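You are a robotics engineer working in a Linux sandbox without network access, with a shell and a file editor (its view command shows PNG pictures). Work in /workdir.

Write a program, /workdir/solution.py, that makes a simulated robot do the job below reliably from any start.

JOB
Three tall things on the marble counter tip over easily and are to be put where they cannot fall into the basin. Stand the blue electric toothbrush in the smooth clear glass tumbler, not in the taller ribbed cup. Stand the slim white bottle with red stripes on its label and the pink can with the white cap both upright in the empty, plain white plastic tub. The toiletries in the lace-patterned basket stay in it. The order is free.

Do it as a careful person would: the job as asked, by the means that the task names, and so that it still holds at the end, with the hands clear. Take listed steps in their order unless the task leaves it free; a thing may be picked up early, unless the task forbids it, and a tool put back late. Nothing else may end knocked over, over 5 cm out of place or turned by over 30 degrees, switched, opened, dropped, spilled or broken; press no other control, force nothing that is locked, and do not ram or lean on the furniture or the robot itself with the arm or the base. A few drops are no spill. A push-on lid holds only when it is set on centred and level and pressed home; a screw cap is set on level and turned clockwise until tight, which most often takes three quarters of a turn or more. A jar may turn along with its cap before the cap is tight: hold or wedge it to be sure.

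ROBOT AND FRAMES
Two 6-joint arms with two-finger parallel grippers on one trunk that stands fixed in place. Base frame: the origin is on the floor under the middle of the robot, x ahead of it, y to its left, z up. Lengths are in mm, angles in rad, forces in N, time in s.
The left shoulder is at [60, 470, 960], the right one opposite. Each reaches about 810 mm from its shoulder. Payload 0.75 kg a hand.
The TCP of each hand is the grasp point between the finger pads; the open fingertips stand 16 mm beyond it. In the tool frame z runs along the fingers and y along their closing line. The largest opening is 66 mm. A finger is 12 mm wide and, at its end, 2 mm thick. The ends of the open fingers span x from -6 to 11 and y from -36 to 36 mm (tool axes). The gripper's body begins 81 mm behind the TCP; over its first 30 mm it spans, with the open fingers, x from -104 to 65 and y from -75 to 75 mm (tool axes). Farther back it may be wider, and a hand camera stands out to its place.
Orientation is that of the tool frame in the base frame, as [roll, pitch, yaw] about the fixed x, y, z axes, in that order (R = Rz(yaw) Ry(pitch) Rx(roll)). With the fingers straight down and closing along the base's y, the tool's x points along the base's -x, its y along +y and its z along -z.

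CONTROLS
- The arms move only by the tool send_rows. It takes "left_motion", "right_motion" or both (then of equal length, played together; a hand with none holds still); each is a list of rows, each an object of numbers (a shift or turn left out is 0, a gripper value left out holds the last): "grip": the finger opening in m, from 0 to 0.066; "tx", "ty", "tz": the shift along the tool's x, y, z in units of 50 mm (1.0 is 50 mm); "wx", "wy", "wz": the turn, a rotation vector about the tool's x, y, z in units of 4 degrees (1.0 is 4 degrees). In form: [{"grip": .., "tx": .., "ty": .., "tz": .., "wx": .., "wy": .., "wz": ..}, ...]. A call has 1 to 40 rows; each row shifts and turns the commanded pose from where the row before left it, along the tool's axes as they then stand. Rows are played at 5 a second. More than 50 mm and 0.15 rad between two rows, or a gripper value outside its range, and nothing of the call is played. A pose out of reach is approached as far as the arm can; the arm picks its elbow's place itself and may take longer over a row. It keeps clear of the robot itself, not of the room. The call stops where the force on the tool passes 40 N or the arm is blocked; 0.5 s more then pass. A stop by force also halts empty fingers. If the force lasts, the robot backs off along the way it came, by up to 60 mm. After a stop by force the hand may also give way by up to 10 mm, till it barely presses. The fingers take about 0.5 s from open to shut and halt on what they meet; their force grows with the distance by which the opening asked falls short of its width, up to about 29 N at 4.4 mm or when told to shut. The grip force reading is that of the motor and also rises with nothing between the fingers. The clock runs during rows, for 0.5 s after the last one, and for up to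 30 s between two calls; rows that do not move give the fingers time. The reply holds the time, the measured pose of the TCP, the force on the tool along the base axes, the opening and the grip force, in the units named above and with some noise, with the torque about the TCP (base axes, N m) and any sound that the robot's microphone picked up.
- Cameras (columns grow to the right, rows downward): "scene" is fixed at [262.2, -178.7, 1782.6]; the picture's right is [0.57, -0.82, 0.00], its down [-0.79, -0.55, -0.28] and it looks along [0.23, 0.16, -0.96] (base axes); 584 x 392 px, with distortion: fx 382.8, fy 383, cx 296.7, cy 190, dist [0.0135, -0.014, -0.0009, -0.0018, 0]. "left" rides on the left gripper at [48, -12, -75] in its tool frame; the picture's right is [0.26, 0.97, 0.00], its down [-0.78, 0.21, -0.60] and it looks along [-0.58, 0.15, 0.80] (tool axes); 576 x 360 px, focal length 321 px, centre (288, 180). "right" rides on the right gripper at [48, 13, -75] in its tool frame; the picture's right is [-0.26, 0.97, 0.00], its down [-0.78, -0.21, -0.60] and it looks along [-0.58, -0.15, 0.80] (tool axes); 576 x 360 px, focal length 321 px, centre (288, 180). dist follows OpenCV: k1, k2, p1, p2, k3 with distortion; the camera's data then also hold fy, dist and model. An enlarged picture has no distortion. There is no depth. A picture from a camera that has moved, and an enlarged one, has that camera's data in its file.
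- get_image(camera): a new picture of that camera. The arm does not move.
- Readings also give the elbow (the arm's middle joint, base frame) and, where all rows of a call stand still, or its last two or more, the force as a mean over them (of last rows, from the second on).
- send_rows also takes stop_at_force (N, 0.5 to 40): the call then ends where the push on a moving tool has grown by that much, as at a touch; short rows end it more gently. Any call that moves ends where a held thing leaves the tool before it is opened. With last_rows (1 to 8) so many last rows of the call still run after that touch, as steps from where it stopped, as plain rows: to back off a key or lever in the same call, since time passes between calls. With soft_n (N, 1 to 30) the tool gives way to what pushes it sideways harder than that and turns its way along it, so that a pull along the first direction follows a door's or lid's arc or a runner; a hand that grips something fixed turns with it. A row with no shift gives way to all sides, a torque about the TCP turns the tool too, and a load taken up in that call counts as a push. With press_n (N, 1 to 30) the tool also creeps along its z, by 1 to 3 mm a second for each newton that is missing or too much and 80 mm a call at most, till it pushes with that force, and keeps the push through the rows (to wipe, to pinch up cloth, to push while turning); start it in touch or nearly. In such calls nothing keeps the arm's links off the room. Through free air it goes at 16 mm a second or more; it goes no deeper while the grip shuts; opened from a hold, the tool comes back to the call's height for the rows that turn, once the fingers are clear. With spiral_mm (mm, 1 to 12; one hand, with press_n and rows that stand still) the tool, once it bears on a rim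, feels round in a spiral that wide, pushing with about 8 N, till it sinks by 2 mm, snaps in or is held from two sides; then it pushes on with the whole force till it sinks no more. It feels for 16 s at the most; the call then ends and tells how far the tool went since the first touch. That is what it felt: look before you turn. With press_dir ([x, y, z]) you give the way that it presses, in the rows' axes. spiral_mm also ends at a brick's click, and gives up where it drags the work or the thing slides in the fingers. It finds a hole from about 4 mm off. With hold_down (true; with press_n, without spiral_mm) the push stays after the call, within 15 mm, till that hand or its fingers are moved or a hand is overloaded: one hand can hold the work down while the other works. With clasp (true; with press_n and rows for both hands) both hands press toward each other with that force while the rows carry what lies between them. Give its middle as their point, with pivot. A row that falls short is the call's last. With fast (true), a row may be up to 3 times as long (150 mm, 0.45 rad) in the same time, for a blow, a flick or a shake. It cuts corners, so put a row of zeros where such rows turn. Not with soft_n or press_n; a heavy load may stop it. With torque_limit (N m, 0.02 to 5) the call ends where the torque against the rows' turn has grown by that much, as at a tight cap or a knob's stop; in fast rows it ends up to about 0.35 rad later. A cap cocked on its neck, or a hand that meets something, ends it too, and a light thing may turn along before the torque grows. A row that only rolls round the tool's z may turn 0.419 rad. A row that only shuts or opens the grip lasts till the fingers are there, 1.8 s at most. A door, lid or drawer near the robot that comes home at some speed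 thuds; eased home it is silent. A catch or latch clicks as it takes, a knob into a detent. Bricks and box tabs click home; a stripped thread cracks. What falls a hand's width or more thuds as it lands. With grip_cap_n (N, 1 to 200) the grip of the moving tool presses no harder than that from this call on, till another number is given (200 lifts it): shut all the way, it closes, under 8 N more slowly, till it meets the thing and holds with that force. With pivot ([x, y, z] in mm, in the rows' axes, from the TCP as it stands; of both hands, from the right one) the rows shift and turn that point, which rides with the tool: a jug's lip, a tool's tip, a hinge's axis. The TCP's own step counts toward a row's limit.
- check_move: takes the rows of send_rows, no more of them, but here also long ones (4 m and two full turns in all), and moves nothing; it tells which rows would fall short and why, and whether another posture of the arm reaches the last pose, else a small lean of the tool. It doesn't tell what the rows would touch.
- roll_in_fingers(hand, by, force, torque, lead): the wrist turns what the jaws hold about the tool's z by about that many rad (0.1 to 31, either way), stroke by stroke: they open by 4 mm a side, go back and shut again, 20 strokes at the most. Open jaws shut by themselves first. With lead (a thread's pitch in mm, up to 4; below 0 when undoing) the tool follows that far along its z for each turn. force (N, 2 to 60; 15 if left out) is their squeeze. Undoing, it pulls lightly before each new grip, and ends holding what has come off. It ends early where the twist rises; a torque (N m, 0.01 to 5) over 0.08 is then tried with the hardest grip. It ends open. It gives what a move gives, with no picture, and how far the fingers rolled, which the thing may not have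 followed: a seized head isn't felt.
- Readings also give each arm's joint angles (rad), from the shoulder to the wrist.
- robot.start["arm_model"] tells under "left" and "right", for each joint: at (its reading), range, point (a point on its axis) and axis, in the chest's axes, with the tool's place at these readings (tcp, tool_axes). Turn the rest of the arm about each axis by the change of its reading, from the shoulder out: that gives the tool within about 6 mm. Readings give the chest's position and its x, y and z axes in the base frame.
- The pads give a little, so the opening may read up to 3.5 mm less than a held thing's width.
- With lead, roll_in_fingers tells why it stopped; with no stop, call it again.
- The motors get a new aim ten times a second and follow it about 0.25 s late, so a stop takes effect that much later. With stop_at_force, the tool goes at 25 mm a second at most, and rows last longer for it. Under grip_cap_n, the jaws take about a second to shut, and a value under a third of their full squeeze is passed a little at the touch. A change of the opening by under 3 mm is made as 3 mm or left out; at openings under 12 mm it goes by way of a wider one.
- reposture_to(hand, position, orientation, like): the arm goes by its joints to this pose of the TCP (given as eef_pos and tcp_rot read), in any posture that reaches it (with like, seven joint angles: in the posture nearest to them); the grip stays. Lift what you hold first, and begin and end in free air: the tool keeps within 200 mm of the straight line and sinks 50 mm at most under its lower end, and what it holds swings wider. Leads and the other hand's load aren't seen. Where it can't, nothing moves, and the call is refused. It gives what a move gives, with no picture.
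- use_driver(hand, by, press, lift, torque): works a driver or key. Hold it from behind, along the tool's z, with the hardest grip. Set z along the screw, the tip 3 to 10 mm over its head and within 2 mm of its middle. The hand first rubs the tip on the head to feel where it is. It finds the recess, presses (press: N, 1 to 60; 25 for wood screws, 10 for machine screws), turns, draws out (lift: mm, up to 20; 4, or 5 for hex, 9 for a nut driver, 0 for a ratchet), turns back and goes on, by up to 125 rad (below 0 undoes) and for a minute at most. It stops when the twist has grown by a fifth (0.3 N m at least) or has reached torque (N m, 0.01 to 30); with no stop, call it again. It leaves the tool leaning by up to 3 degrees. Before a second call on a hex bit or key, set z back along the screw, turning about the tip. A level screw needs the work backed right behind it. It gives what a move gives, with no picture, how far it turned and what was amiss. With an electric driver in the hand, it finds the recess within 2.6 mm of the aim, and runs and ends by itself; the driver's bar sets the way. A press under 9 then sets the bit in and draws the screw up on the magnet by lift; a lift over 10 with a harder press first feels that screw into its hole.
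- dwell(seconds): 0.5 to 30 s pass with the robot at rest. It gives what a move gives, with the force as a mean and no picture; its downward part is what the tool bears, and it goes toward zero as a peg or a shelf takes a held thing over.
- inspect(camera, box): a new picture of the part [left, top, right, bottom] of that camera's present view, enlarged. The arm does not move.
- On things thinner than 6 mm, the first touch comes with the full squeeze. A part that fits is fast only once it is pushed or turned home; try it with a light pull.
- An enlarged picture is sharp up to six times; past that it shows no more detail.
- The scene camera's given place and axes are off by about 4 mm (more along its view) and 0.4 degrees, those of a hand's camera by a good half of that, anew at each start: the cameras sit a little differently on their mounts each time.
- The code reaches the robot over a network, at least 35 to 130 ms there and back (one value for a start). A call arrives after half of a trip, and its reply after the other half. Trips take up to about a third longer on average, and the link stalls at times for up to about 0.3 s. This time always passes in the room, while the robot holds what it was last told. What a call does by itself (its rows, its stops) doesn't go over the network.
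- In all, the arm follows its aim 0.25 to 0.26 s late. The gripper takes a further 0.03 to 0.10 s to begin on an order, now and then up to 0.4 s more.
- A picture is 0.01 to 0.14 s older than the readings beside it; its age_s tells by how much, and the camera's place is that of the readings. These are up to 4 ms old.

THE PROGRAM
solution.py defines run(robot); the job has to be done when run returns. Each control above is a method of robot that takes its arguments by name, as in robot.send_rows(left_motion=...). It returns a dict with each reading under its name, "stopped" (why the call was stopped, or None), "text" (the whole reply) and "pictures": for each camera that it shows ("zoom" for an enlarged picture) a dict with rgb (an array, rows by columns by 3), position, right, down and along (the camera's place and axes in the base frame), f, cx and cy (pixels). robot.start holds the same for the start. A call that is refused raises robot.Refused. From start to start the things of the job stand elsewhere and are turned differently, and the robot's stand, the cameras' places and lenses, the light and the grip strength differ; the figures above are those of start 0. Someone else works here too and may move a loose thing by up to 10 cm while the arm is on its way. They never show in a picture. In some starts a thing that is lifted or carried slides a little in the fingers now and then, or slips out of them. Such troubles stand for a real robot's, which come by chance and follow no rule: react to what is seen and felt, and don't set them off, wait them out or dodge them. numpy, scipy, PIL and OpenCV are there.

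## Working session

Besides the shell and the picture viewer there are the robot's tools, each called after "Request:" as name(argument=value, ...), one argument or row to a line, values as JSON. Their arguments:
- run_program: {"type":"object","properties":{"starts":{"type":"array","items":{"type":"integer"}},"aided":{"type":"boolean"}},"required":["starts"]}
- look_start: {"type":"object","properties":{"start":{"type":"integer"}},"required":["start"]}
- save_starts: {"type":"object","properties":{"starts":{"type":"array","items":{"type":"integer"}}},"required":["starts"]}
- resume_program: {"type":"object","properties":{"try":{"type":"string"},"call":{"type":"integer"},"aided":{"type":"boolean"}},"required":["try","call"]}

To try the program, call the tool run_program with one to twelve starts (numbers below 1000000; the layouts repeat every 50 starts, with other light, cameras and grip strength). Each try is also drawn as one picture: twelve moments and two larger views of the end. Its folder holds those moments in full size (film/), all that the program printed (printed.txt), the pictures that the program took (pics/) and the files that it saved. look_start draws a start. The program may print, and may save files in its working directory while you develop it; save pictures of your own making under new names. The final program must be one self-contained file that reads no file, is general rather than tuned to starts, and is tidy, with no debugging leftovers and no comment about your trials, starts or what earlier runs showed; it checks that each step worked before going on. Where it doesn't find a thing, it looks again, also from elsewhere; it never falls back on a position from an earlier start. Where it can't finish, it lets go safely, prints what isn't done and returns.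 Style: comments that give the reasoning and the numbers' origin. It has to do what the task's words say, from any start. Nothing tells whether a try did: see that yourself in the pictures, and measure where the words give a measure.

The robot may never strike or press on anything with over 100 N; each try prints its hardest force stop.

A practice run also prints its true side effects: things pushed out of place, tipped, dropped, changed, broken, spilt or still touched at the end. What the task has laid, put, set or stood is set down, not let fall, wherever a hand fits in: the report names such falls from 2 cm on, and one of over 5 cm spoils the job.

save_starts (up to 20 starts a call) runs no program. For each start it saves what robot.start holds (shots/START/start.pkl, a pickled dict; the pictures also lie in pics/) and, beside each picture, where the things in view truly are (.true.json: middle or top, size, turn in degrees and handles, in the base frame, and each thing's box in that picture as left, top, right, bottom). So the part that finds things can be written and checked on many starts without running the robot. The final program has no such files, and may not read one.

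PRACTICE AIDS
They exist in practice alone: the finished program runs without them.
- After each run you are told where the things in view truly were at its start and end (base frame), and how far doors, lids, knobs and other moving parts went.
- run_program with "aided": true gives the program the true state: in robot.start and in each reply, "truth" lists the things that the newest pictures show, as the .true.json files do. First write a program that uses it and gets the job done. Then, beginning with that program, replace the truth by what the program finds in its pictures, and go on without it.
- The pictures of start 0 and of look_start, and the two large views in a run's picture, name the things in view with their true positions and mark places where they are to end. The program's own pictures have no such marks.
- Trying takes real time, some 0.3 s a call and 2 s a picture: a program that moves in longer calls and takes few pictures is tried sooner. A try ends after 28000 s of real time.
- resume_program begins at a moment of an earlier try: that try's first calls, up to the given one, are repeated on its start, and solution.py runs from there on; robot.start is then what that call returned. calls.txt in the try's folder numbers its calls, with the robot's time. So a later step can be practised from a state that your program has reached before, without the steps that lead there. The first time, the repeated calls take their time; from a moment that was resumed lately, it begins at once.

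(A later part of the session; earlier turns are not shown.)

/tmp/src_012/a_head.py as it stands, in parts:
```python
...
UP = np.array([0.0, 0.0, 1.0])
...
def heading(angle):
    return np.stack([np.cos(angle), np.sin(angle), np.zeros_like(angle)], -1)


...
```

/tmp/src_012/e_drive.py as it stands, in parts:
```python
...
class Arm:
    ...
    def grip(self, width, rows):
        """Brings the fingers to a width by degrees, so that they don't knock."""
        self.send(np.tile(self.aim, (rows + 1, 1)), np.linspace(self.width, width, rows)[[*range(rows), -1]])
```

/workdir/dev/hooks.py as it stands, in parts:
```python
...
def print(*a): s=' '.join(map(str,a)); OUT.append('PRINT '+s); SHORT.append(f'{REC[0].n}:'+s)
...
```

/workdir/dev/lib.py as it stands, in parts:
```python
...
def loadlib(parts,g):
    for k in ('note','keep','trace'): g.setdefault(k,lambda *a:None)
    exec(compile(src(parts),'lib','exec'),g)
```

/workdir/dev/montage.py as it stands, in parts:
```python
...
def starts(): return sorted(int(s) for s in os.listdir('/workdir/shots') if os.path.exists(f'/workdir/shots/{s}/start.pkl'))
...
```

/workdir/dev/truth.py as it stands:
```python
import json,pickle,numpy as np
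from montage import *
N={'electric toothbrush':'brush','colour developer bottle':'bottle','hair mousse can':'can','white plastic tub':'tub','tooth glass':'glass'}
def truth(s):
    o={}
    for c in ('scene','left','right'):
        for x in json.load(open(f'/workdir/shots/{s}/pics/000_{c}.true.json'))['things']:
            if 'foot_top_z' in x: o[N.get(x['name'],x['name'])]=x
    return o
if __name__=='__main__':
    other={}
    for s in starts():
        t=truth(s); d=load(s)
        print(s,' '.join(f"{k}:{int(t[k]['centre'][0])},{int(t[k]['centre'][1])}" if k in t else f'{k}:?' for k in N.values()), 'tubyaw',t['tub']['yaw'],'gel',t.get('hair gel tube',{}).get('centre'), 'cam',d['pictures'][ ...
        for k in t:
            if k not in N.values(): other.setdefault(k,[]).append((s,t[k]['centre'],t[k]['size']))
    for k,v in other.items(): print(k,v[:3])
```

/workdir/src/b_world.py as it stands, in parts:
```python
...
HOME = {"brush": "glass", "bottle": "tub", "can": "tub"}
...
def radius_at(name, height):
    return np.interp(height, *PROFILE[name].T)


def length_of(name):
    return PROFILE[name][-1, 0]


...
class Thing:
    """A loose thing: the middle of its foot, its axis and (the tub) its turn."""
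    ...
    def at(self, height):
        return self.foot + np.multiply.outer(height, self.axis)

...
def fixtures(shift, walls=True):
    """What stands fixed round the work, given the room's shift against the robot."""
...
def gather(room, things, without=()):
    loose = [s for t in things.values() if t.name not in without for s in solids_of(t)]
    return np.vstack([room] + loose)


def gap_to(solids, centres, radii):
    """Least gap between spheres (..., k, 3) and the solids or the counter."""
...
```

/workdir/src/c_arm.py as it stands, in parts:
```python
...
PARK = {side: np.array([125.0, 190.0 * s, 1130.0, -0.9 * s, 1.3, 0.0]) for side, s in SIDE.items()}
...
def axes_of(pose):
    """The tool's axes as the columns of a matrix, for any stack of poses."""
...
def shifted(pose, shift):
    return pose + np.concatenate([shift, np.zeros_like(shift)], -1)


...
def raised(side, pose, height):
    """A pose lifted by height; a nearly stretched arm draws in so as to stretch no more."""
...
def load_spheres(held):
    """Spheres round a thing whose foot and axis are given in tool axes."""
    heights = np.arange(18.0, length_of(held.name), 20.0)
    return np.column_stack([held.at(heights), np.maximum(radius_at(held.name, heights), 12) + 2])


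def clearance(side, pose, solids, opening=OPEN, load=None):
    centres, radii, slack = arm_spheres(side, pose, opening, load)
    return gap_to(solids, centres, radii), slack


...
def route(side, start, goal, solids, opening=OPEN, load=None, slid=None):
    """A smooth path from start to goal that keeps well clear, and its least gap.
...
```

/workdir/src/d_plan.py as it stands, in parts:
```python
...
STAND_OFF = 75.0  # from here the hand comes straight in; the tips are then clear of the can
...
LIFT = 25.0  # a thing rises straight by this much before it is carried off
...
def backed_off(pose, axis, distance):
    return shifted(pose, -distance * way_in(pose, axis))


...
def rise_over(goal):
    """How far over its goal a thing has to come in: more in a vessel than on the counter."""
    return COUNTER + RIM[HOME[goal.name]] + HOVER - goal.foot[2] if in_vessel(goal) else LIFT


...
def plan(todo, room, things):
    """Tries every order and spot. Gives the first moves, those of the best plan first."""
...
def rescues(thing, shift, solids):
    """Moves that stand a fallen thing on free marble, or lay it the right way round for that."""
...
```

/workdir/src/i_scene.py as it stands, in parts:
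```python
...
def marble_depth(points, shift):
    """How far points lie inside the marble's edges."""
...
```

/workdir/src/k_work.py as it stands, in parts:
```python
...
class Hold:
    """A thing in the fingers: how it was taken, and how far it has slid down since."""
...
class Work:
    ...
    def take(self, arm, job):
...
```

```bash
cd /workdir/dev && for f in hooks.py build.py lib.py ed.py summ.py show.py tlie.py tlie2.py tplan.py t3.py t4.py; do echo "=== $f"; cat $f; done
```

```text
=== hooks.py


# ---- development hooks ----
import pickle, builtins, time, traceback
NAMES={'electric toothbrush':'brush','colour developer bottle':'bottle','hair mousse can':'can','white plastic tub':'tub','tooth glass':'glass'}
OUT=[]; LOG=[]; SHORT=[]; REC=[None]
class Rec:
    def __init__(s,r): s.r=r; s.start=r.start; s.Refused=r.Refused; s.T={}; s.t=0; s.n=0; s.F={}; s.note(r.start)
    def note(s,rep):
        s.now={}; s.t=rep.get('t') or s.t
        for k in SIDE:
            if k+'_wrist_force' in rep: s.F[k]=rep[k+'_wrist_force']
        for x in rep.get('truth') or []:
            if x['name']=='tooth glass' and 'top' in x: x={**x,'centre':[*x['top'][:2],941.],'foot_top_z':[x['top'][2]-12,987.],'tilt':0}
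            if 'foot_top_z' in x: s.T[NAMES.get(x['name'],x['name'])]=x; s.now[NAMES.get(x['name'],x['name'])]=x
    def __getattr__(s,n):
        def f(**k):
            rep=getattr(s.r,n)(**k); s.n+=1; s.note(rep)
            if rep.get('stopped'): OUT.append(f'   STOP {rep["stopped"]}')
            for l in rep['text'].split('\n'):
                if 'sound' in l or 'reach' in l or 'heard' in l: OUT.append('   TXT '+l); SHORT.append(f'{s.n}:'+l[:60])
            return rep
        return f
def _f(x):
    if isinstance(x,Thing): return f'{x.name}@{x.foot.round(1)} ax{np.degrees(x.axis[:2]).round(1)}'+(f' yaw{np.degrees(x.yaw):.0f}' if x.name=='tub' else '')
    if isinstance(x,np.ndarray): return str((x*([1,1,1,57.3,57.3,57.3] if x.shape==(6,) else 1)).round(1))
    if isinstance(x,(float,np.floating)): return f'{x:.2f}'
    return str(x)
def _truth(name):
    x=REC[0].now.get(name)
    return f' T{x["centre"]} tilt {x["tilt"]} z{x["foot_top_z"]}' if x else ''
CUR=[None]
def print(*a): s=' '.join(map(str,a)); OUT.append('PRINT '+s); SHORT.append(f'{REC[0].n}:'+s)
def note(tag,*a):
    if tag.startswith('JOB'): CUR[0]=tag.split()[1]
    OUT.append(f'{tag} '+' '.join(_f(x) for x in a if x is not None)+_truth(tag if tag in ENOUGH else CUR[0]))
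def trace(tag,arm,*a):
    OUT.append(f'  {REC[0].n} t{REC[0].t} {tag:8s} {_f(arm.pose)} lead{_f((arm.aim-arm.pose)[:3])} w{arm.width} F{REC[0].F[arm.side]} '+' '.join(map(_f,a))+_truth(CUR[0]))
def keep(tag,view,work,arm=None,seen=None):
    d={k:view.__dict__[k] for k in ('rgb','position','axes','f','centre','size')}
    th=lambda t:(t.name,t.foot.copy(),t.axis.copy(),t.yaw)
    LOG.append(dict(tag=tag,n=REC[0].n,name=CUR[0],view=d,truth={k:dict(v) for k,v in REC[0].T.items()},now=list(REC[0].now),side=arm and arm.side,poses={s:a.pose.copy() for s,a in work.arms.items()},width=arm and arm.width,error=arm and arm.error.copy(),shift=work.shift,things={k:th(t) for k,t in work.things.items()},seen=seen and th(seen)))
_run=run
def run(robot):
    np.set_printoptions(suppress=True,linewidth=200)
    REC[0]=robot=Rec(robot); t0=time.process_time()
    try:
        if 'before' in globals(): before(robot)
        _run(robot)
    except Exception:
        OUT.append(traceback.format_exc()); SHORT.append(traceback.format_exc()[-500:])
    finally:
        pickle.dump(LOG,open('log.pkl','wb')); open('trace.txt','w').write('\n'.join(OUT))
        builtins.print(f'cpu {time.process_time()-t0:.0f}',' | '.join(SHORT)[:900])
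=== build.py
import sys,glob,re
s=''.join(open(f).read() for f in sorted(glob.glob('/workdir/src/[a-z]_*.py')))
if sys.argv[1]=='final':
    s=re.sub(r'(?m)^ *(note|keep|trace)\(.*\n','',s)
    s=s.replace('except Trouble as trouble:\n            self.give_up','except Trouble:\n            self.give_up')
else:
    s+=open('/workdir/dev/hooks.py').read()
    for extra in sys.argv[2:]: s+=open('/workdir/dev/'+extra).read()
compile(s,'solution.py','exec')
open('/workdir/solution.py','w').write(s); print(len(s.splitlines()),'lines')
=== lib.py
import glob
def src(parts): return ''.join(open(f).read() for f in sorted(glob.glob('/workdir/src/[a-z]_*.py')) if f.split('/')[-1][0] in parts)
def loadlib(parts,g):
    for k in ('note','keep','trace'): g.setdefault(k,lambda *a:None)
    exec(compile(src(parts),'lib','exec'),g)
=== ed.py
class F:
    def __init__(s,p): s.p='/workdir/src/'+p; s.s=open(s.p).read()
    def __enter__(s): return s
    def __exit__(s,t,*a):
        if t is None: open(s.p,'w').write(s.s)
    def rep(s,a,b):
        assert s.s.count(a)==1,(s.s.count(a),a)
        s.s=s.s.replace(a,b)
    def between(s,a,b,new):
        i=s.s.index(a); j=s.s.index(b,i); s.s=s.s[:i]+new+s.s[j:]
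=== summ.py
import sys,glob,re
for p in sorted(glob.glob(f'/workdir/runs/{sys.argv[1]}_*'),key=lambda p:int(p.split('start')[-1])):
    try: L=open(p+'/trace.txt').read().split('\n')
    except: print(p,'none'); continue
    out=p.split('/')[-1]; last=None
    for l in L:
        w=l.split()
        if not w: continue
        if w[0]=='JOB': out+=f'\n  {w[1]} {w[2][0]} c{w[3]}'
        elif w[0]=='sight': out+=f' s{w[1][1:]}'
        elif w[0]=="hold": out+=f" h{w[1][1:]}"+(f"({m})" if abs(m:=round(float(w[2])))>5 else "")
        elif w[0]=='way' and float(w[1])<14: out+=f' way{w[1]}'
        elif w[0] in('PRINT','STOP','TXT','TROUBLE'): out+=' <'+l.strip()[:60]+'>'
        elif len(w)>2 and w[2]=='lower': last=l
        elif len(w)>2 and w[2]=='open' and last:
            m=re.search(r'\[([^\]]*)\] (\S+)( T.*)?$',last[last.index('F['):].split('] ',1)[1]); out+=f' left{float(m[1].split()[2]):.0f}'
            if m[3]: out+=' '+m[3][m[3].index('tilt'):].replace('.0','').replace('tilt ','t').split(',')[0]
            last=None
    print(out)
=== show.py
from logs import *
from thand import overlay
import sys
def T(t): return Thing(*t)
def draw(e,crop=None):
    v=e['view']; im=v.rgb.copy()
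    if e['seen'] is not None: return overlay(v,T(e['seen']),im)
    for k,t in e['things'].items():
        t=T(t)
        if k in PROFILE: overlay(v,t,im)
        else:
            for p in v.project(rim_of(t))[0]: cv2.circle(im,tuple((p*8).astype(int)),6,(0,255,0),-1,cv2.LINE_AA,3)
    return im
if __name__=='__main__':
    L=loadlog('/workdir/runs/'+sys.argv[1])
    if len(sys.argv)==2:
        print(' '.join(f"{i}:{e['tag']}({e['n']})" for i,e in enumerate(L))); sys.exit()
    idx=[int(a) for a in sys.argv[2:]]; hand=L[idx[0]]['tag'] in ('sight','held','lookout')
    w,h=(576,360) if hand else (800,640)
    ims=[fitto(np.ascontiguousarray(draw(L[i])[::-1,::-1]) if L[i]['tag'] in('sight','held','lookout') else draw(L[i]),w,h,f"{i} {L[i]['tag']}") for i in idx]
    cv2.imwrite('/tmp/show.png',mont(ims,min(len(ims),3 if hand else 2)))
=== tlie.py
from tplan import *
np.set_printoptions(suppress=True,linewidth=200,precision=2)
p=np.array([1,2,3,.4,1.9,-.3]); print(pose_of(p[:3],axes_of(p),p*0), np.linalg.det(axes_of(p)))
rng=np.random.default_rng(1)
HS={'bottle':(45,65,85),'can':(60,90,120),'brush':(50,120)}
def drops(s,n):
    dy,things=layout(s); room=fixtures([0,dy]); out=[]
    while len(out)<n:
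        name=rng.choice(list(HOME)); a=heading(rng.uniform(-np.pi,np.pi)); t=rng.uniform(0,.7)
        c=things[name].foot*(1-t)+things[HOME[name]].foot*t+[*rng.normal(0,45,2),radius_at(name,50)]
        th=Thing(name,c-a*length_of(name)/2,a); sol=gather(room,things,[name]); hs=np.arange(10,length_of(name),10)
        if gap_to(sol,th.at(hs)+[0,0,1],radius_at(name,hs))<0: continue
        from_=np.interp(c[1]-dy,*MARBLE_EDGE[:1:-1,::-1].T)
        if c[0]<from_+20 or np.linalg.norm((c[:2]-[0,dy]-BASIN)/BASIN_HALF)<1.1: continue
        out.append((dy,{**things,name:th},th))
    return out
if __name__=='__main__':
  res=[]
  for s in range(0,20):
    for dy,things,th in drops(s,6):
        sol=gather(fixtures([0,dy]),things,[th.name]); best={}
        P=np.radians(np.arange(-48,61,6)); B=np.radians(np.arange(-36,37,6))
        for side in SIDE:
          for h in HS[th.name]:
            g=grid(P,B); poses=np.zeros((len(g),6)); poses[:,:3]=th.at(h); poses[:,3]=np.arctan2(th.axis[1],th.axis[0]); poses[:,4]=np.pi/2+g[:,0]; poses[:,5]=g[:,1]
            z=axes_of(poses)[...,2]; n=unit(z-(z@th.axis)[:,None]*th.axis); w=unit(z+n)
            op=min(OPEN,2*radius_at(th.name,h)+float(sys.argv[2]))
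            st=np.stack([shifted(poses,-d*w-float(sys.argv[1])*n) for d in (0,25,50,75)],1)
            gap,sl=clearance(side,st,sol,op); gap=gap.min(1); sl=sl.min(1)
            for key,m in (('p6',g[:,0]>0.1),('p0',g[:,0]>-0.01),('any',g[:,0]>-9)):
                ok=m&(sl>0); best[key]=max(best.get(key,-99),gap[ok].max() if ok.any() else -99)
        res.append([best[k] for k in('p6','p0','any')]+[list(HOME).index(th.name)])
  res=np.array(res)
  for thr in (-90,-4,-2,0,2): print(thr,(res[:,:3]>thr).mean(0),[ (res[res[:,3]==k,:3]>thr).mean(0) for k in range(3)])
=== tlie2.py
from tlie import *
HS={'bottle':(30,50,70,90,127),'can':(40,65,90,115,140,160),'brush':(50,120,160)}
res=[]
for s in range(0,20):
    for dy,things,th in drops(s,8):
        sol=gather(fixtures([0,dy]),things,[th.name]); best={}; info=None
        P=np.radians(np.arange(-60,61,6)); B=np.radians(np.arange(-48,49,6))
        for side in SIDE:
          for h in HS[th.name]:
            g=grid(P,B); poses=np.zeros((len(g),6)); poses[:,:3]=th.at(h); poses[:,3]=np.arctan2(th.axis[1],th.axis[0]); poses[:,4]=np.pi/2+g[:,0]; poses[:,5]=g[:,1]
            z=axes_of(poses)[...,2]; n=unit(z-(z@th.axis)[:,None]*th.axis); w=unit(z+n)
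            op=min(OPEN,2*radius_at(th.name,h)+16)
            st=np.stack([shifted(poses,-d*w-7*z) for d in (0,25,50,75)],1)
            c,r,sl=arm_spheres(side,st,op); sl=sl.min(1)
            gc=(c[...,2]-COUNTER-r).min((-1,-2))
            so=sol.copy(); so[:,2]+=500; gs=gap_to(so,c+500*UP,r).min(1)
            gap=np.minimum(gc+4,gs)
            for key,m in (('p6',g[:,0]>0.1),('p0',g[:,0]>-0.01),('any',g[:,0]>-9)):
                ok=m&(sl>0); v=gap[ok].max() if ok.any() else -99
                if v>best.get(key,-100):
                    best[key]=v
                    if key=='any' and ok.any(): i=np.where(ok)[0][gap[ok].argmax()]; info=(side,h,np.degrees(g[i]).round(),gc[i].round(),gs[i].round())
        if th.name=='can' and s<8: print(s,th.at(90)[:2].round(),th.axis[:2],info)
        res.append([best[k] for k in('p6','p0','any')]+[list(HOME).index(th.name)])
res=np.array(res)
for thr in (-90,-4,-2,0,2): print(thr,(res[:,:3]>thr).mean(0),[ (res[res[:,3]==k,:3]>thr).mean(0) for k in range(3)])
=== tplan.py
from lib import *; loadlib('abcd',globals())
from geo import *
import time,sys
DY={7:0,8:0,9:0,13:50,14:0,15:0,20:50,22:-50,25:50,26:0,28:-50,30:-100,34:0}
GL={2:(596,-186),7:(585,-153),8:(547,-199),10:(586,-276),15:(594,-184),26:(560,-150),28:(600,-240)}
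def layout(s):
    t=truth(s); dy=t['hair gel tube']['centre'][1]-64 if 'hair gel tube' in t else DY[s]
    th={k:Thing(k,np.array([*(t[k]['centre'][:2] if k in t else GL[s]),895.]),UP,np.radians(t[k]['yaw']) if k=='tub' else 0.) for k in N.values()}
    return dy,th
if __name__=='__main__':
  for s in [int(a) for a in sys.argv[1:]] or starts():
    dy,things=layout(s); room=fixtures([0,dy]); todo=list(HOME); out=f'{s:2d}'
    t0=time.time()
    while todo:
        J=plan(todo,room,things)
        if not J: out+=' NONE '+str(todo); break
        j=J[0]; sol=gather(room,things,[j.name]); al=gather(room,things)
        g1=min(clearance(j.side,backed_off(j.take,d),sol)[0] for d in (0,25,50,75)); g2=min(clearance(j.side,backed_off(j.put,d),sol,release_width(j.name))[0] for d in (0,25,50,75))
        R=axes_of(j.take); held=Thing(j.name,R.T@(-GRIP_HEIGHT[j.name]*UP),R.T@UP)
        r1=route(j.side,PARK[j.side],backed_off(j.take,STAND_OFF),al)[1]
        h=HOME[j.name]
        r2=route(j.side,shifted(j.take,LIFT*UP),shifted(j.put,(RIM[h]-FLOOR[h]+HOVER)*UP),sol,46,load_spheres(held),False)[1]
        things[j.name]=Thing(j.name,j.put[:3]-GRIP_HEIGHT[j.name]*UP,UP)
        r3=route(j.side,backed_off(j.put,STAND_OFF),PARK[j.side],gather(room,things))[1]
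        out+=f' | {j.name:6s} {j.side[0]} p{np.degrees(j.take[4]):.0f} y{np.degrees(j.take[3]):4.0f}{np.degrees(j.put[3]):4.0f} g{g1:3.0f}{g2:3.0f} r{r1:3.0f}{r2:3.0f}{r3:3.0f}'
        todo.remove(j.name)
    print(out,f'{time.time()-t0:.0f}s',flush=True)
=== t3.py
from logs import *
import time,sys,logs
from multiprocessing import Pool
E=[e for e in pickle.load(open('/tmp/scene.pkl','rb')) if e['tag']=='survey']
for a in sys.argv[1:]: exec(a,logs.__dict__)
cv2.setNumThreads(1)
R={}
for e in E: R.setdefault(e['run'],[]).append(e)
def one(r):
    out=[]; known={}; rng=np.random.default_rng(0)
    for i,e in enumerate(R[r]):
        v=mk(e['view']); t0=time.time(); N={}
        logs.note=lambda n,s,t: N.update({n:(s,t)})
        if i==0: sh=find_shift(v)
        T={n:np.array(e['truth'][n]['centre'][:2]) for n in ENOUGH}
        if i: known={n:Thing(n,np.array([*(T[n]+off+rng.normal(0,4,2)),895]),UP) for n in PROFILE}
        th=find_things(v,sh,known); off=(N['tub'][1].foot[:2]-T['tub']+N['glass'][1].foot[:2]-T['glass'])/2
        for n in ENOUGH:
            out.append((n,i>0,n in PROFILE and e['truth'][n]['foot_top_z'][0]>897,N[n][0] if n in N else 0,np.hypot(*(N[n][1].foot[:2]-T[n]-off)) if n in N else 99,f'{r}/{i}',time.time()-t0))
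    return out
S={}
for out in Pool(2).map(one,R):
    for o in out: S.setdefault(o[:3],[]).append(o[3:])
for k,L in sorted(S.items()):
    A=np.array([l[:2] for l in L])
    print(k,'score mean %.2f low'%A[:,0].mean(),[(L[i][2],round(float(A[i,0]),2)) for i in np.argsort(A[:,0])[:3]],'err rms %.1f'%np.sqrt((A[:,1]**2).mean()),[(L[i][2],round(float(A[i,1]))) for i in np.argsort(-A[:,1])[:3]])
print(L[0][3])
=== t4.py
from logs import *
import logs
from multiprocessing import Pool
cv2.setNumThreads(1)
E=[e for e in pickle.load(open('/tmp/scene.pkl','rb')) if e['tag']=='survey']
def one(e):
    v=mk(e['view']); sh=find_shift(v); T=e['truth']['tub']; P=free_places(sh,30)
    t,s=find_tub(v,sh,P,1.0); g,_=find_glass(v,P,1.0)
    m=1-hull_mask(v,map(prism_points,solids_of(t)))
    f,s2=find_tub(v,sh,P,m)
    off=g.foot[:2]-e['truth']['glass']['centre'][:2]
    return e['run'],round(s,2),round(s2,2),(t.foot[:2]-T['centre'][:2]-off).round(1),round(float(np.degrees(wrap(2*(t.yaw-np.radians(T['yaw'])))/2)),1),f.foot[:2].round()
R={}
for r in Pool(2).map(one,E): R.setdefault(r[0],[]).append(r[1:])
for k,L in R.items(): print(k,*[f'| {a} {b} {c} {d}' for a,b,c,d,f in L],L[0][-1])
```

```bash
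cd /workdir/dev && cat > tplan.py <<'EOF'
from lib import *; loadlib('abcdefghik',globals())
from geo import truth, starts, N
import time,sys
DY={7:0,8:0,9:0,13:50,14:0,15:0,20:50,22:-50,25:50,26:0,28:-50,30:-100,34:0}
GL={2:(596,-186),7:(585,-153),8:(547,-199),10:(586,-276),15:(594,-184),26:(560,-150),28:(600,-240)}
def layout(s):
    t=truth(s); dy=t['hair gel tube']['centre'][1]-64 if 'hair gel tube' in t else DY[s]
    th={k:Thing(k,np.array([*(t[k]['centre'][:2] if k in t else GL[s]),895.]),UP,np.radians(t[k]['yaw']) if k=='tub' else 0.) for k in N.values()}
    return dy,th
def tool(pose,th):
    R=axes_of(pose); return Thing(th.name,(th.foot-pose[:3])@R,th.axis@R)
def check(j,room,things):
    th=things[j.name]; sol=gather(room,things,[j.name]); al=gather(room,things)
    g1=min(clearance(j.side,backed_off(j.take,th.axis,d),sol,j.grip.opening)[0] for d in (0,25,50,75)); g2=min(clearance(j.side,backed_off(j.put,j.goal.axis,d),sol,j.grip.release)[0] for d in (0,25,50,75))
    hold=Hold(tool(j.take,th),j.take)
    r1=route(j.side,PARK[j.side],backed_off(j.take,th.axis,STAND_OFF),al)[1]
    r2=route(j.side,raised(j.side,j.take,LIFT),shifted(j.put,rise_over(j.goal)*UP),sol,46,load_spheres(hold.thing),hold.lowest)[1]
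    t2={**things,j.name:j.goal}
    r3=route(j.side,backed_off(j.put,j.goal.axis,STAND_OFF),PARK[j.side],gather(room,t2))[1]
    # consistency of the put pose
    a,b=tool(j.take,th),tool(j.put,j.goal); assert np.allclose(a.foot,b.foot,atol=.01) and np.allclose(a.axis,b.axis,atol=1e-4),(a,b)
    return f' | {j.name:6s} {j.side[0]} c{j.cost:.2f} p{np.degrees(j.take[4]):.0f} y{np.degrees(j.take[3]):4.0f}{np.degrees(j.put[3]):4.0f} g{g1:3.0f}{g2:3.0f} r{r1:3.0f}{r2:3.0f}{r3:3.0f}'
def one(s):
    dy,things=layout(s); room=fixtures([0,dy]); todo=list(HOME); out=f'{s:2d}'
    t0=time.time()
    while todo:
        J=plan(todo,room,things)
        if not J: out+=' NONE '+str(todo); break
        j=J[0]; out+=check(j,room,things); things[j.name]=j.goal
        todo.remove(j.name)
    return out+f' {time.time()-t0:.0f}s'
if __name__=='__main__':
    from multiprocessing import Pool
    for o in Pool(2).imap(one,[int(a) for a in sys.argv[1:]] or starts()): print(o,flush=True)
EOF
time OMP_NUM_THREADS=1 python tplan.py
```

```text
 0 | bottle l c0.23 p30 y  -7 -30 g 66 35 r 54 19 54 | can    r c0.18 p42 y  38  22 g 26 36 r 40 18 44 | brush  r c0.01 p30 y   7   0 g 70 58 r 45 26 45 3s
 1 | bottle l c0.20 p30 y   0 -22 g 54 35 r 54 19 54 | can    r c0.17 p36 y  22  22 g 26 33 r 38 18 44 | brush  r c0.01 p30 y  68  60 g 73 66 r 45 26 45 3s
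 2 | brush  r c0.13 p30 y  68  53 g 70 67 r 45 20 45 | bottle l c0.12 p30 y  -7 -38 g 64 35 r 54 19 54 | can    l c0.06 p30 y  -7 -30 g 40 29 r 44 18 44 3s
 3 | brush  r c0.52 p30 y   0   0 g 71 64 r 45 26 45 | can    r c0.51 p18 y   0  -7 g 26 31 r 44 18 44 | bottle l c0.26 p42 y   7 -60 g 36 20 r 54 19 40 3s
 4 | brush  r c0.41 p30 y  -7 -22 g 70 67 r 45 26 45 | bottle l c0.41 p18 y  30 -30 g 19 28 r 51 19 51 | can    r c0.17 p12 y  60  68 g 24 32 r 34 18 44 3s
 5 | bottle l c0.18 p30 y  22  -7 g 51 39 r 54 19 54 | can    r c0.16 p36 y  15  38 g 26 29 r 26 18 44 | brush  r c0.01 p30 y   0   0 g 67 53 r 45 26 45 3s
 6 | bottle l c0.83 p30 y  68  -7 g 20 38 r 54 19 54 | can    r c0.65 p24 y  30  15 g 21 35 r 21 18 44 | brush  r c0.01 p30 y  75  60 g 68 67 r 45 26 45 3s
 7 | brush  r c0.17 p24 y  68  60 g 67 68 r 45 26 45 | can    l c0.15 p24 y -22 -22 g 42 39 r 44 18 44 | bottle l c0.11 p42 y -15 -22 g 23 37 r 41 19 54 3s
 8 | can    r c0.60 p24 y  45  30 g 23 36 r 39 18 36 | brush  r c0.06 p30 y   0  -7 g 84 67 r 45 26 45 | bottle l c0.05 p24 y  30  -7 g 38 32 r 50 19 52 3s
 9 | bottle l c0.43 p36 y  -7 -38 g 31 31 r 54 19 54 | can    r c0.32 p24 y  38  75 g 24 41 r 39 18 44 | brush  r c0.01 p30 y  82  60 g 50 65 r 45 26 45 3s
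10 | can    r c0.53 p18 y   0   0 g 16 32 r 38 18 44 | brush  r c0.23 p30 y  60  60 g 71 64 r 45 26 45 | bottle l c0.23 p18 y  22 -38 g 39 18 r 51 19 51 3s
11 | bottle l c0.22 p24 y  15 -30 g 49 30 r 52 19 52 | can    r c0.15 p18 y  60  60 g 30 30 r 42 18 44 | brush  r c0.01 p30 y  53  53 g 62 67 r 45 26 45 3s
12 | brush  r c0.08 p30 y   0  -7 g 69 67 r 45 25 45 | can    r c0.07 p30 y   7   7 g 44 49 r 44 18 44 | bottle l c0.05 p18 y   0 -30 g 55 33 r 51 19 51 4s
13 | brush  r c0.15 p30 y  75  60 g 67 67 r 45 26 45 | can    l c0.14 p18 y -22 -15 g 36 32 r 36 18 44 | bottle l c0.06 p54 y -15 -53 g 46 32 r 53 19 53 3s
14 | bottle l c0.19 p30 y   0 -15 g 42 42 r 54 19 54 | can    r c0.17 p24 y  68  90 g 25 27 r 37 18 42 | brush  r c0.00 p30 y  82  75 g 75 66 r 45 26 45 3s
15 | brush  r c0.24 p30 y  68  53 g 60 67 r 45 26 45 | bottle l c0.22 p30 y  22 -15 g 40 35 r 54 19 54 | can    r c0.19 p24 y   7  22 g 21 44 r 43 18 44 3s
16 | brush  r c0.08 p18 y   7   7 g 64 61 r 45 20 45 | can    l c0.05 p30 y -15 -30 g 41 50 r 44 18 44 | bottle l c0.02 p42 y   7 -22 g 53 37 r 54 19 54 3s
17 | brush  r c0.14 p30 y   0  -7 g 72 67 r 45 26 45 | can    r c0.13 p24 y  15   7 g 37 41 r 44 18 44 | bottle l c0.03 p30 y   7 -15 g 54 33 r 54 19 54 3s
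18 | bottle l c1.11 p18 y  15 -38 g 50 16 r 51 19 51 | can    r c0.81 p18 y  60  60 g 12 25 r 22 18 44 | brush  r c0.01 p30 y  60  53 g 55 67 r 45 20 45 3s
19 | can    l c0.36 p18 y -22  -7 g 24 29 r 40 18 44 | brush  r c0.13 p30 y  15   7 g 69 67 r 45 26 45 | bottle l c0.12 p24 y  22  15 g 37 22 r 43 19 52 4s
20 | bottle l c0.70 p36 y  -7 -15 g 39 41 r 54 19 54 | can    r c0.68 p24 y  45  30 g 13 36 r 20 15 44 | brush  r c0.03 p18 y   7   7 g 62 61 r 45 26 45 3s
21 | bottle l c0.75 p30 y  38 -22 g 21 39 r 54 19 54 | can    r c0.59 p24 y  38   0 g 23 19 r 34 18 44 | brush  r c0.01 p30 y  75  60 g 77 67 r 45 26 45 3s
22 | brush  r c0.13 p30 y   0 -22 g 86 67 r 45 26 45 | can    r c0.12 p24 y  -7   0 g 29 38 r 44 18 44 | bottle l c0.05 p24 y  -7 -30 g 43 34 r 52 19 52 4s
24 | can    r c0.29 p30 y  15 -15 g 26 32 r 39 18 44 | brush  r c0.11 p30 y  68  60 g 77 67 r 45 26 45 | bottle l c0.10 p18 y  15 -22 g 27 32 r 51 19 51 3s
25 | can    r c0.64 p18 y  45  90 g 25 14 r 44 18 20 | brush  r c0.03 p30 y   7   0 g 70 67 r 45 26 45 | bottle l c0.02 p48 y -30 -45 g 49 37 r 50 19 53 3s
26 | can    r c0.87 p18 y  53  15 g 17 31 r 18 18 44 | brush  r c0.10 p30 y  60  60 g 57 67 r 45 24 45 | bottle l c0.10 p36 y  22 -30 g 43 27 r 54 19 54 3s
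27 | can    l c0.14 p24 y -22 -15 g 29 39 r 29 18 44 | brush  r c0.04 p30 y  15  15 g 76 67 r 45 26 45 | bottle l c0.03 p42 y   0 -15 g 36 37 r 54 19 54 3s
28 | can    r c0.30 p18 y   0   7 g 28 32 r 36 18 44 | brush  r c0.13 p30 y  53  53 g 90 67 r 45 26 45 | bottle l c0.12 p12 y   7 -22 g 56 24 r 50 19 50 3s
29 | can    r c0.28 p36 y  22  -7 g 25 23 r 36 18 44 | brush  r c0.03 p30 y  68  60 g 71 62 r 45 26 45 | bottle l c0.03 p24 y   0 -22 g 64 35 r 52 19 52 3s
30 | can    r c0.33 p24 y  45  60 g 17 29 r 44 18 41 | brush  r c0.07 p30 y  -7 -30 g 80 67 r 45 26 45 | bottle r c0.07 p30 y  22   7 g 53 27 r 54 19 54 3s
31 | brush  r c0.31 p30 y  22   7 g 73 67 r 45 14 45 | can    l c0.30 p18 y -22 -15 g 28 32 r 40 18 44 | bottle l c0.11 p48 y   0 -45 g 37 27 r 49 19 53 3s
32 | bottle l c0.14 p24 y  -7 -30 g 45 26 r 52 19 52 | brush  r c0.05 p30 y   0  -7 g 64 67 r 45 26 45 | can    l c0.04 p24 y  -7 -22 g 33 43 r 44 18 44 3s
33 | brush  r c0.14 p30 y  68  60 g 61 45 r 45 17 45 | bottle l c0.12 p30 y -15 -22 g 36 39 r 54 19 54 | can    r c0.08 p42 y  15  38 g 29 37 r 41 18 44 3s
34 | bottle l c0.43 p30 y  -7 -30 g 44 35 r 54 19 54 | can    r c0.39 p24 y  22   0 g 25 36 r 38 18 44 | brush  r c0.01 p30 y  82  68 g 74 63 r 45 26 45 3s
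35 | can    r c0.95 p18 y  45   0 g 17 32 r 30 18 44 | brush  r c0.15 p30 y  68  60 g 83 66 r 45 26 45 | bottle l c0.14 p42 y   7 -45 g 42 24 r 54 19 54 3s
real	0m57.723s
user	1m42.103s
sys	0m6.040s
```

```bash
cd /workdir/dev && cat > tres.py <<'EOF'
from tplan import *
np.set_printoptions(suppress=True,linewidth=200,precision=2)
def drops(s,n):
    rng=np.random.default_rng(s)
    dy,things=layout(s); room=fixtures([0,dy]); out=[]
    while len(out)<n:
        name=str(rng.choice(list(HOME))); a=heading(rng.uniform(-np.pi,np.pi)); t=rng.uniform(0,.7)
        c=things[name].foot*(1-t)+things[HOME[name]].foot*t+[*rng.normal(0,45,2),radius_at(name,50)]
        th=Thing(name,c-a*length_of(name)/2,a); sol=gather(room,things,[name]); hs=np.arange(10,length_of(name),10)
        if gap_to(sol,th.at(hs)+[0,0,1],radius_at(name,hs))<0: continue
        if marble_depth(c,np.array([0,dy]))<20: continue
        out.append((dy,{**things,name:th},th))
    return out
def two(s):
    out=[]
    for dy,things,th in drops(s,4):
        sh=np.array([0,dy]); room=fixtures(sh); o=f'{s} {th.name} {th.at(60)[:2].round()} a{np.degrees(np.arctan2(th.axis[1],th.axis[0])):.0f}'
        for k in range(3):
            t0=time.time(); J=rescues(things[th.name],sh,gather(room,things,[th.name])); o+=f' [{time.time()-t0:.0f}s]'
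            if not J: o+=' NONE'; break
            j=J[0]; o+=check(j,room,things)+f' h{j.grip.height} b{np.degrees(j.take[5]):.0f}'+(' UP' if j.goal.upright else ' LAY')
            things={**things,th.name:j.goal}
            if j.goal.upright:
                P=plan([th.name],room,things); o+=' then '+(f'{P[0].cost:.1f}' if P else 'NONE'); break
        out.append(o)
    return '\n'.join(out)
if __name__=='__main__':
    from multiprocessing import Pool
    for o in Pool(2).imap(two,range(int(sys.argv[1]),int(sys.argv[2]))): print(o,flush=True)
EOF
(OMP_NUM_THREADS=1 timeout 800 python tres.py 0 12 > /tmp/tres.txt 2>&1 &) ; cd /workdir && python dev/build.py dev
```

```text
1853 lines
```

Request:
run_program(
  starts=[29,30,52,56,53,58,59,60],
  aided=true,
)

```text
start 29: the program ran to its end; ended at 276 s after 182 calls; force stops 0; side effects: none; picture: runs/013_start29/film.png
truly, at the start (base frame, mm): electric toothbrush middle [426.0, -191.0, 1002.0], turned -43.0 degrees; colour developer bottle middle [590.0, 118.0, 966.0], turned 150.0 degrees; white plastic tub top [464.0, -67.0, 899.0], turned 91.0 degrees; hair mousse can middle [675.0, -151.0, 985.0], turned -114.0 degrees; electric toothbrush head middle [418.0, -200.0, 1103.0], turned to -0.0 degrees (shut 0.0, open 360.0); electric toothbrush button middle [413.0, -205.0, 985.0], slid to -0.0 (shut 0.0, open 4.0); white plastic tub middle [464.0, -67.0, 934.0], turned 91.0 degrees; tooth glass middle [550.0, -193.0, 941.0], turned 105.0 degrees; hair gel tube middle [712.0, 64.0, 1015.0], turned -135.0 degrees
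truly, at the end (base frame, mm): electric toothbrush middle [552.0, -193.0, 1014.0], turned -38.0 degrees; colour developer bottle middle [496.0, -51.0, 970.0], turned 120.0 degrees; white plastic tub top [464.0, -67.0, 899.0], turned 91.0 degrees; hair mousse can middle [432.0, -79.0, 989.0], turned -143.0 degrees; white plastic tub middle [464.0, -67.0, 934.0], turned 91.0 degrees; electric toothbrush head middle [544.0, -203.0, 1115.0], turned to 41.8 degrees (shut 0.0, open 360.0); electric toothbrush button middle [540.0, -208.0, 997.0], slid to -0.0 (shut 0.0, open 4.0)
truly, parts that move: electric toothbrush head turns from 0 (shut) to 360 (open) degrees: -0 at the start, -0 to 41.8 on the way, 41.8 at the end; electric toothbrush button slides from 0 (shut) to 4 (open) mm: -0 at the start, -0 to -0 on the way, -0 at the end; basin hot tap turns from 0 (shut) to 180 (open) degrees: 0 at the start, 0 to 0 on the way, 0 at the end; basin plug rod slides from 0 (shut) to 20 (open) mm: -0 at the start, -0 to -0 on the way, -0 at the end; basin plug slides from 0 (shut) to 8 (open) mm: 8 at the start, 8 to 8 on the way, 8 at the end
cpu 83 133:the brush slid in the fingers; looking again

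start 30: the program ran to its end; ended at 218 s after 150 calls; force stops 0; side effects: none; picture: runs/013_start30/film.png
truly, at the start (base frame, mm): electric toothbrush middle [399.0, -144.0, 1002.0], turned -150.0 degrees; colour developer bottle middle [543.0, 9.0, 966.0], turned 35.0 degrees; hair mousse can middle [703.0, -151.0, 985.0], turned -32.0 degrees; tooth glass middle [497.0, -277.0, 941.0], turned -166.0 degrees; white plastic tub middle [537.0, -148.0, 934.0], turned 90.0 degrees
truly, at the end (base frame, mm): electric toothbrush middle [496.0, -274.0, 1014.0], turned -173.0 degrees; tooth glass top [497.0, -277.0, 907.0], turned -166.0 degrees; colour developer bottle middle [514.0, -158.0, 970.0], turned 28.0 degrees; hair mousse can middle [572.0, -129.0, 989.0], turned -15.0 degrees; electric toothbrush head middle [495.0, -262.0, 1115.0], turned to 0.0 degrees (shut 0.0, open 360.0); tooth glass middle [497.0, -277.0, 941.0], turned -166.0 degrees
truly, parts that move: electric toothbrush head turns from 0 (shut) to 360 (open) degrees: -0 at the start, -0 to -0 on the way, 0 at the end; basin hot tap turns from 0 (shut) to 180 (open) degrees: 0 at the start, 0 to 0 on the way, 0 at the end; basin plug rod slides from 0 (shut) to 20 (open) mm: -0 at the start, -0 to -0 on the way, -0 at the end; electric toothbrush button slides from 0 (shut) to 4 (open) mm: -0 at the start, -0 to -0 on the way, -0 at the end
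cpu 65

start 52: the program ran to its end; ended at 209 s after 147 calls; force stops 0; side effects: none; picture: runs/013_start52/film.png
truly, at the start (base frame, mm): electric toothbrush middle [484.0, -145.0, 1002.0], turned 158.0 degrees; colour developer bottle middle [522.0, 149.0, 966.0], turned -61.0 degrees; white plastic tub top [443.0, -32.0, 899.0], turned -175.0 degrees; hair mousse can middle [617.0, 90.0, 985.0], turned -42.0 degrees; white plastic tub middle [443.0, -32.0, 934.0], turned -175.0 degrees; electric toothbrush head middle [488.0, -134.0, 1103.0], turned to -0.0 degrees (shut 0.0, open 360.0); hair gel tube middle [712.0, 64.0, 1015.0], turned -135.0 degrees; tooth glass middle [596.0, -186.0, 941.0], turned 178.0 degrees
truly, at the end (base frame, mm): electric toothbrush middle [595.0, -183.0, 1014.0], turned 143.0 degrees; colour developer bottle middle [453.0, -59.0, 970.0], turned -89.0 degrees; white plastic tub top [443.0, -32.0, 899.0], turned -175.0 degrees; hair mousse can middle [430.0, 1.0, 989.0], turned -65.0 degrees; white plastic tub middle [443.0, -32.0, 934.0], turned -175.0 degrees
truly, parts that move: electric toothbrush head turns from 0 (shut) to 360 (open) degrees: -0 at the start, -0 to -0 on the way, 0 at the end; electric toothbrush button slides from 0 (shut) to 4 (open) mm: -0 at the start, -0 to -0 on the way, -0 at the end; basin hot tap turns from 0 (shut) to 180 (open) degrees: 0 at the start, 0 to 0 on the way, 0 at the end; basin plug slides from 0 (shut) to 8 (open) mm: 8 at the start, 8 to 8 on the way, 8 at the end; basin plug rod slides from 0 (shut) to 20 (open) mm: -0 at the start, -0 to -0 on the way, -0 at the end
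cpu 60

start 56: the program ran to its end; ended at 230 s after 156 calls; force stops 1, the hardest at 40 N; side effects: none; picture: runs/013_start56/film.png
truly, at the start (base frame, mm): electric toothbrush middle [454.0, -95.0, 1002.0], turned -87.0 degrees; tooth glass top [564.0, -129.0, 907.0], turned -169.0 degrees; colour developer bottle middle [543.0, 316.0, 966.0], turned 39.0 degrees; white plastic tub top [463.0, 38.0, 899.0], turned -118.0 degrees; hair mousse can middle [684.0, -56.0, 985.0], turned -82.0 degrees; white plastic tub middle [463.0, 38.0, 934.0], turned -118.0 degrees; electric toothbrush head middle [442.0, -96.0, 1103.0], turned to -0.0 degrees (shut 0.0, open 360.0); hair gel tube middle [712.0, 114.0, 1015.0], turned -135.0 degrees; deodorant stick middle [714.0, 193.0, 985.0], turned -110.0 degrees; tooth glass middle [564.0, -129.0, 941.0], turned -169.0 degrees; hair colour box middle [635.0, -995.0, 972.0], turned -172.0 degrees; dental floss card middle [719.0, 258.0, 968.0], turned -95.0 degrees; soap pump middle [775.0, -652.0, 1103.0], slid to -0.0 (shut 0.0, open 13.0)
truly, at the end (base frame, mm): electric toothbrush middle [565.0, -129.0, 1014.0], turned -95.0 degrees; tooth glass top [564.0, -129.0, 907.0], turned -169.0 degrees; colour developer bottle middle [511.0, 30.0, 970.0], turned -37.0 degrees; hair mousse can middle [452.0, 46.0, 989.0], turned -104.0 degrees; white plastic tub middle [463.0, 38.0, 934.0], turned -118.0 degrees; electric toothbrush head middle [553.0, -128.0, 1115.0], turned to -0.0 degrees (shut 0.0, open 360.0)
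truly, parts that move: electric toothbrush head turns from 0 (shut) to 360 (open) degrees: -0 at the start, -0 to -0 on the way, -0 at the end; soap pump slides from 0 (shut) to 13 (open) mm: -0 at the start, -0 to -0 on the way, -0 at the end; electric toothbrush button slides from 0 (shut) to 4 (open) mm: -0 at the start, -0 to -0 on the way, -0 at the end; basin hot tap turns from 0 (shut) to 180 (open) degrees: 0 at the start, 0 to 0 on the way, 0 at the end; basin plug rod slides from 0 (shut) to 20 (open) mm: -0 at the start, -0 to -0 on the way, -0 at the end
cpu 60 71:the right arm was stopped: stopped in row 3 (right hand): the force on the tool passed its limit at 40 N (the readings are from after the stop); the commanded pose is now the measured one

start 53: the program ran to its end; ended at 206 s after 149 calls; force stops 0; side effects: none; picture: runs/013_start53/film.png
truly, at the start (base frame, mm): electric toothbrush middle [501.0, -188.0, 1002.0], turned 62.0 degrees; tooth glass top [594.0, -190.0, 907.0], turned 47.0 degrees; colour developer bottle middle [603.0, 161.0, 966.0], turned -61.0 degrees; white plastic tub top [479.0, -26.0, 899.0], turned -27.0 degrees; hair mousse can middle [650.0, -74.0, 985.0], turned 89.0 degrees; electric toothbrush head middle [512.0, -194.0, 1103.0], turned to -0.0 degrees (shut 0.0, open 360.0); electric toothbrush button middle [518.0, -197.0, 985.0], slid to -0.0 (shut 0.0, open 4.0); white plastic tub middle [479.0, -26.0, 934.0], turned -27.0 degrees; tooth glass middle [594.0, -190.0, 941.0], turned 47.0 degrees; hair gel tube middle [712.0, 64.0, 1015.0], turned -135.0 degrees; deodorant stick middle [714.0, 143.0, 985.0], turned -110.0 degrees
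truly, at the end (base frame, mm): electric toothbrush middle [595.0, -191.0, 1014.0], turned 61.0 degrees; colour developer bottle middle [472.0, 8.0, 970.0], turned -130.0 degrees; hair mousse can middle [478.0, -60.0, 989.0], turned 81.0 degrees; white plastic tub middle [479.0, -26.0, 934.0], turned -27.0 degrees
truly, parts that move: electric toothbrush head turns from 0 (shut) to 360 (open) degrees: -0 at the start, -0 to -0 on the way, 0 at the end; electric toothbrush button slides from 0 (shut) to 4 (open) mm: -0 at the start, -0 to -0 on the way, -0 at the end; basin hot tap turns from 0 (shut) to 180 (open) degrees: 0 at the start, 0 to 0 on the way, 0 at the end
cpu 59

start 58: the program ran to its end; ended at 286 s after 179 calls; force stops 1, the hardest at 40 N; side effects: none; picture: runs/013_start58/film.png
truly, at the start (base frame, mm): electric toothbrush middle [432.0, -193.0, 1002.0], turned 5.0 degrees; tooth glass top [547.0, -199.0, 907.0], turned 21.0 degrees; colour developer bottle middle [604.0, 235.0, 966.0], turned -154.0 degrees; white plastic tub top [510.0, 14.0, 899.0], turned 65.0 degrees; hair mousse can middle [692.0, -87.0, 985.0], turned 133.0 degrees; white plastic tub middle [510.0, 14.0, 934.0], turned 65.0 degrees; electric toothbrush head middle [433.0, -205.0, 1103.0], turned to -0.0 degrees (shut 0.0, open 360.0); tooth glass middle [547.0, -199.0, 941.0], turned 21.0 degrees
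truly, at the end (base frame, mm): electric toothbrush middle [538.0, -200.0, 1014.0], turned 4.0 degrees; colour developer bottle middle [486.0, 12.0, 970.0], turned 169.0 degrees; hair mousse can middle [561.0, 3.0, 989.0], turned 107.0 degrees; electric toothbrush head middle [539.0, -212.0, 1115.0], turned to -0.0 degrees (shut 0.0, open 360.0); electric toothbrush button middle [539.0, -220.0, 997.0], slid to -0.0 (shut 0.0, open 4.0)
truly, parts that move: electric toothbrush head turns from 0 (shut) to 360 (open) degrees: -0 at the start, -0 to -0 on the way, -0 at the end; electric toothbrush button slides from 0 (shut) to 4 (open) mm: -0 at the start, -0 to -0 on the way, -0 at the end; basin hot tap turns from 0 (shut) to 180 (open) degrees: 0 at the start, 0 to 0 on the way, 0 at the end; basin plug slides from 0 (shut) to 8 (open) mm: 8 at the start, 8 to 8 on the way, 8 at the end; basin plug rod slides from 0 (shut) to 20 (open) mm: -0 at the start, -0 to -0 on the way, -0 at the end
cpu 87 24:the right arm was stopped: stopped in row 4 (right hand): the force on the tool passed its limit at 40 N (the readings are from after the stop); the commanded pose is now the measured one | 128:the bottle slid in the fingers; looking again

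start 59: the program ran to its end; ended at 287 s after 185 calls; force stops 0; side effects: none; picture: runs/013_start59/film.png
truly, at the start (base frame, mm): electric toothbrush middle [381.0, -55.0, 1002.0], turned 90.0 degrees; tooth glass top [571.0, -185.0, 907.0], turned 121.0 degrees; colour developer bottle middle [625.0, 108.0, 966.0], turned 101.0 degrees; white plastic tub top [510.0, -33.0, 899.0], turned -173.0 degrees; hair mousse can middle [698.0, -98.0, 985.0], turned 176.0 degrees; electric toothbrush head middle [393.0, -55.0, 1103.0], turned to -0.0 degrees (shut 0.0, open 360.0); white plastic tub middle [510.0, -33.0, 934.0], turned -173.0 degrees; tooth glass middle [571.0, -185.0, 941.0], turned 121.0 degrees; hair gel tube middle [712.0, 64.0, 1015.0], turned -135.0 degrees
truly, at the end (base frame, mm): electric toothbrush middle [570.0, -189.0, 1014.0], turned 68.0 degrees; tooth glass top [571.0, -185.0, 907.0], turned 121.0 degrees; colour developer bottle middle [524.0, 1.0, 970.0], turned 70.0 degrees; white plastic tub top [510.0, -33.0, 899.0], turned -173.0 degrees; hair mousse can middle [509.0, -55.0, 989.0], turned -155.0 degrees
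truly, parts that move: electric toothbrush head turns from 0 (shut) to 360 (open) degrees: -0 at the start, -0 to -0 on the way, 0 at the end; electric toothbrush button slides from 0 (shut) to 4 (open) mm: -0 at the start, -0 to -0 on the way, -0 at the end; basin hot tap turns from 0 (shut) to 180 (open) degrees: 0 at the start, 0 to 0 on the way, 0 at the end; basin plug rod slides from 0 (shut) to 20 (open) mm: -0 at the start, -0 to -0 on the way, -0 at the end; basin plug slides from 0 (shut) to 8 (open) mm: 8 at the start, 8 to 8 on the way, 8 at the end
cpu 88 84:the can slid in the fingers; looking again

start 60: the program ran to its end; ended at 204 s after 145 calls; force stops 0; side effects: none; picture: runs/013_start60/film.png
truly, at the start (base frame, mm): electric toothbrush middle [464.0, -299.0, 1002.0], turned -52.0 degrees; tooth glass top [586.0, -276.0, 907.0], turned 0.0 degrees; colour developer bottle middle [536.0, 133.0, 966.0], turned -48.0 degrees; white plastic tub top [469.0, -150.0, 899.0], turned -1.0 degrees; hair mousse can middle [715.0, -178.0, 985.0], turned -105.0 degrees; washing machine power key middle [221.0, -879.0, 768.0], slid to -0.0 (shut 0.0, open 4.0)
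truly, at the end (base frame, mm): electric toothbrush middle [586.0, -275.0, 1014.0], turned -53.0 degrees; tooth glass top [586.0, -276.0, 907.0], turned 0.0 degrees; colour developer bottle middle [457.0, -114.0, 970.0], turned -107.0 degrees; hair mousse can middle [481.0, -181.0, 989.0], turned -96.0 degrees; white plastic tub middle [469.0, -150.0, 934.0], turned -1.0 degrees
truly, parts that move: washing machine power key slides from 0 (shut) to 4 (open) mm: -0 at the start, -0 to -0 on the way, -0 at the end; electric toothbrush head turns from 0 (shut) to 360 (open) degrees: -0 at the start, -0 to -0 on the way, 0 at the end; electric toothbrush button slides from 0 (shut) to 4 (open) mm: -0 at the start, -0 to -0 on the way, -0 at the end; basin hot tap turns from 0 (shut) to 180 (open) degrees: 0 at the start, 0 to 0 on the way, 0 at the end
cpu 56
```

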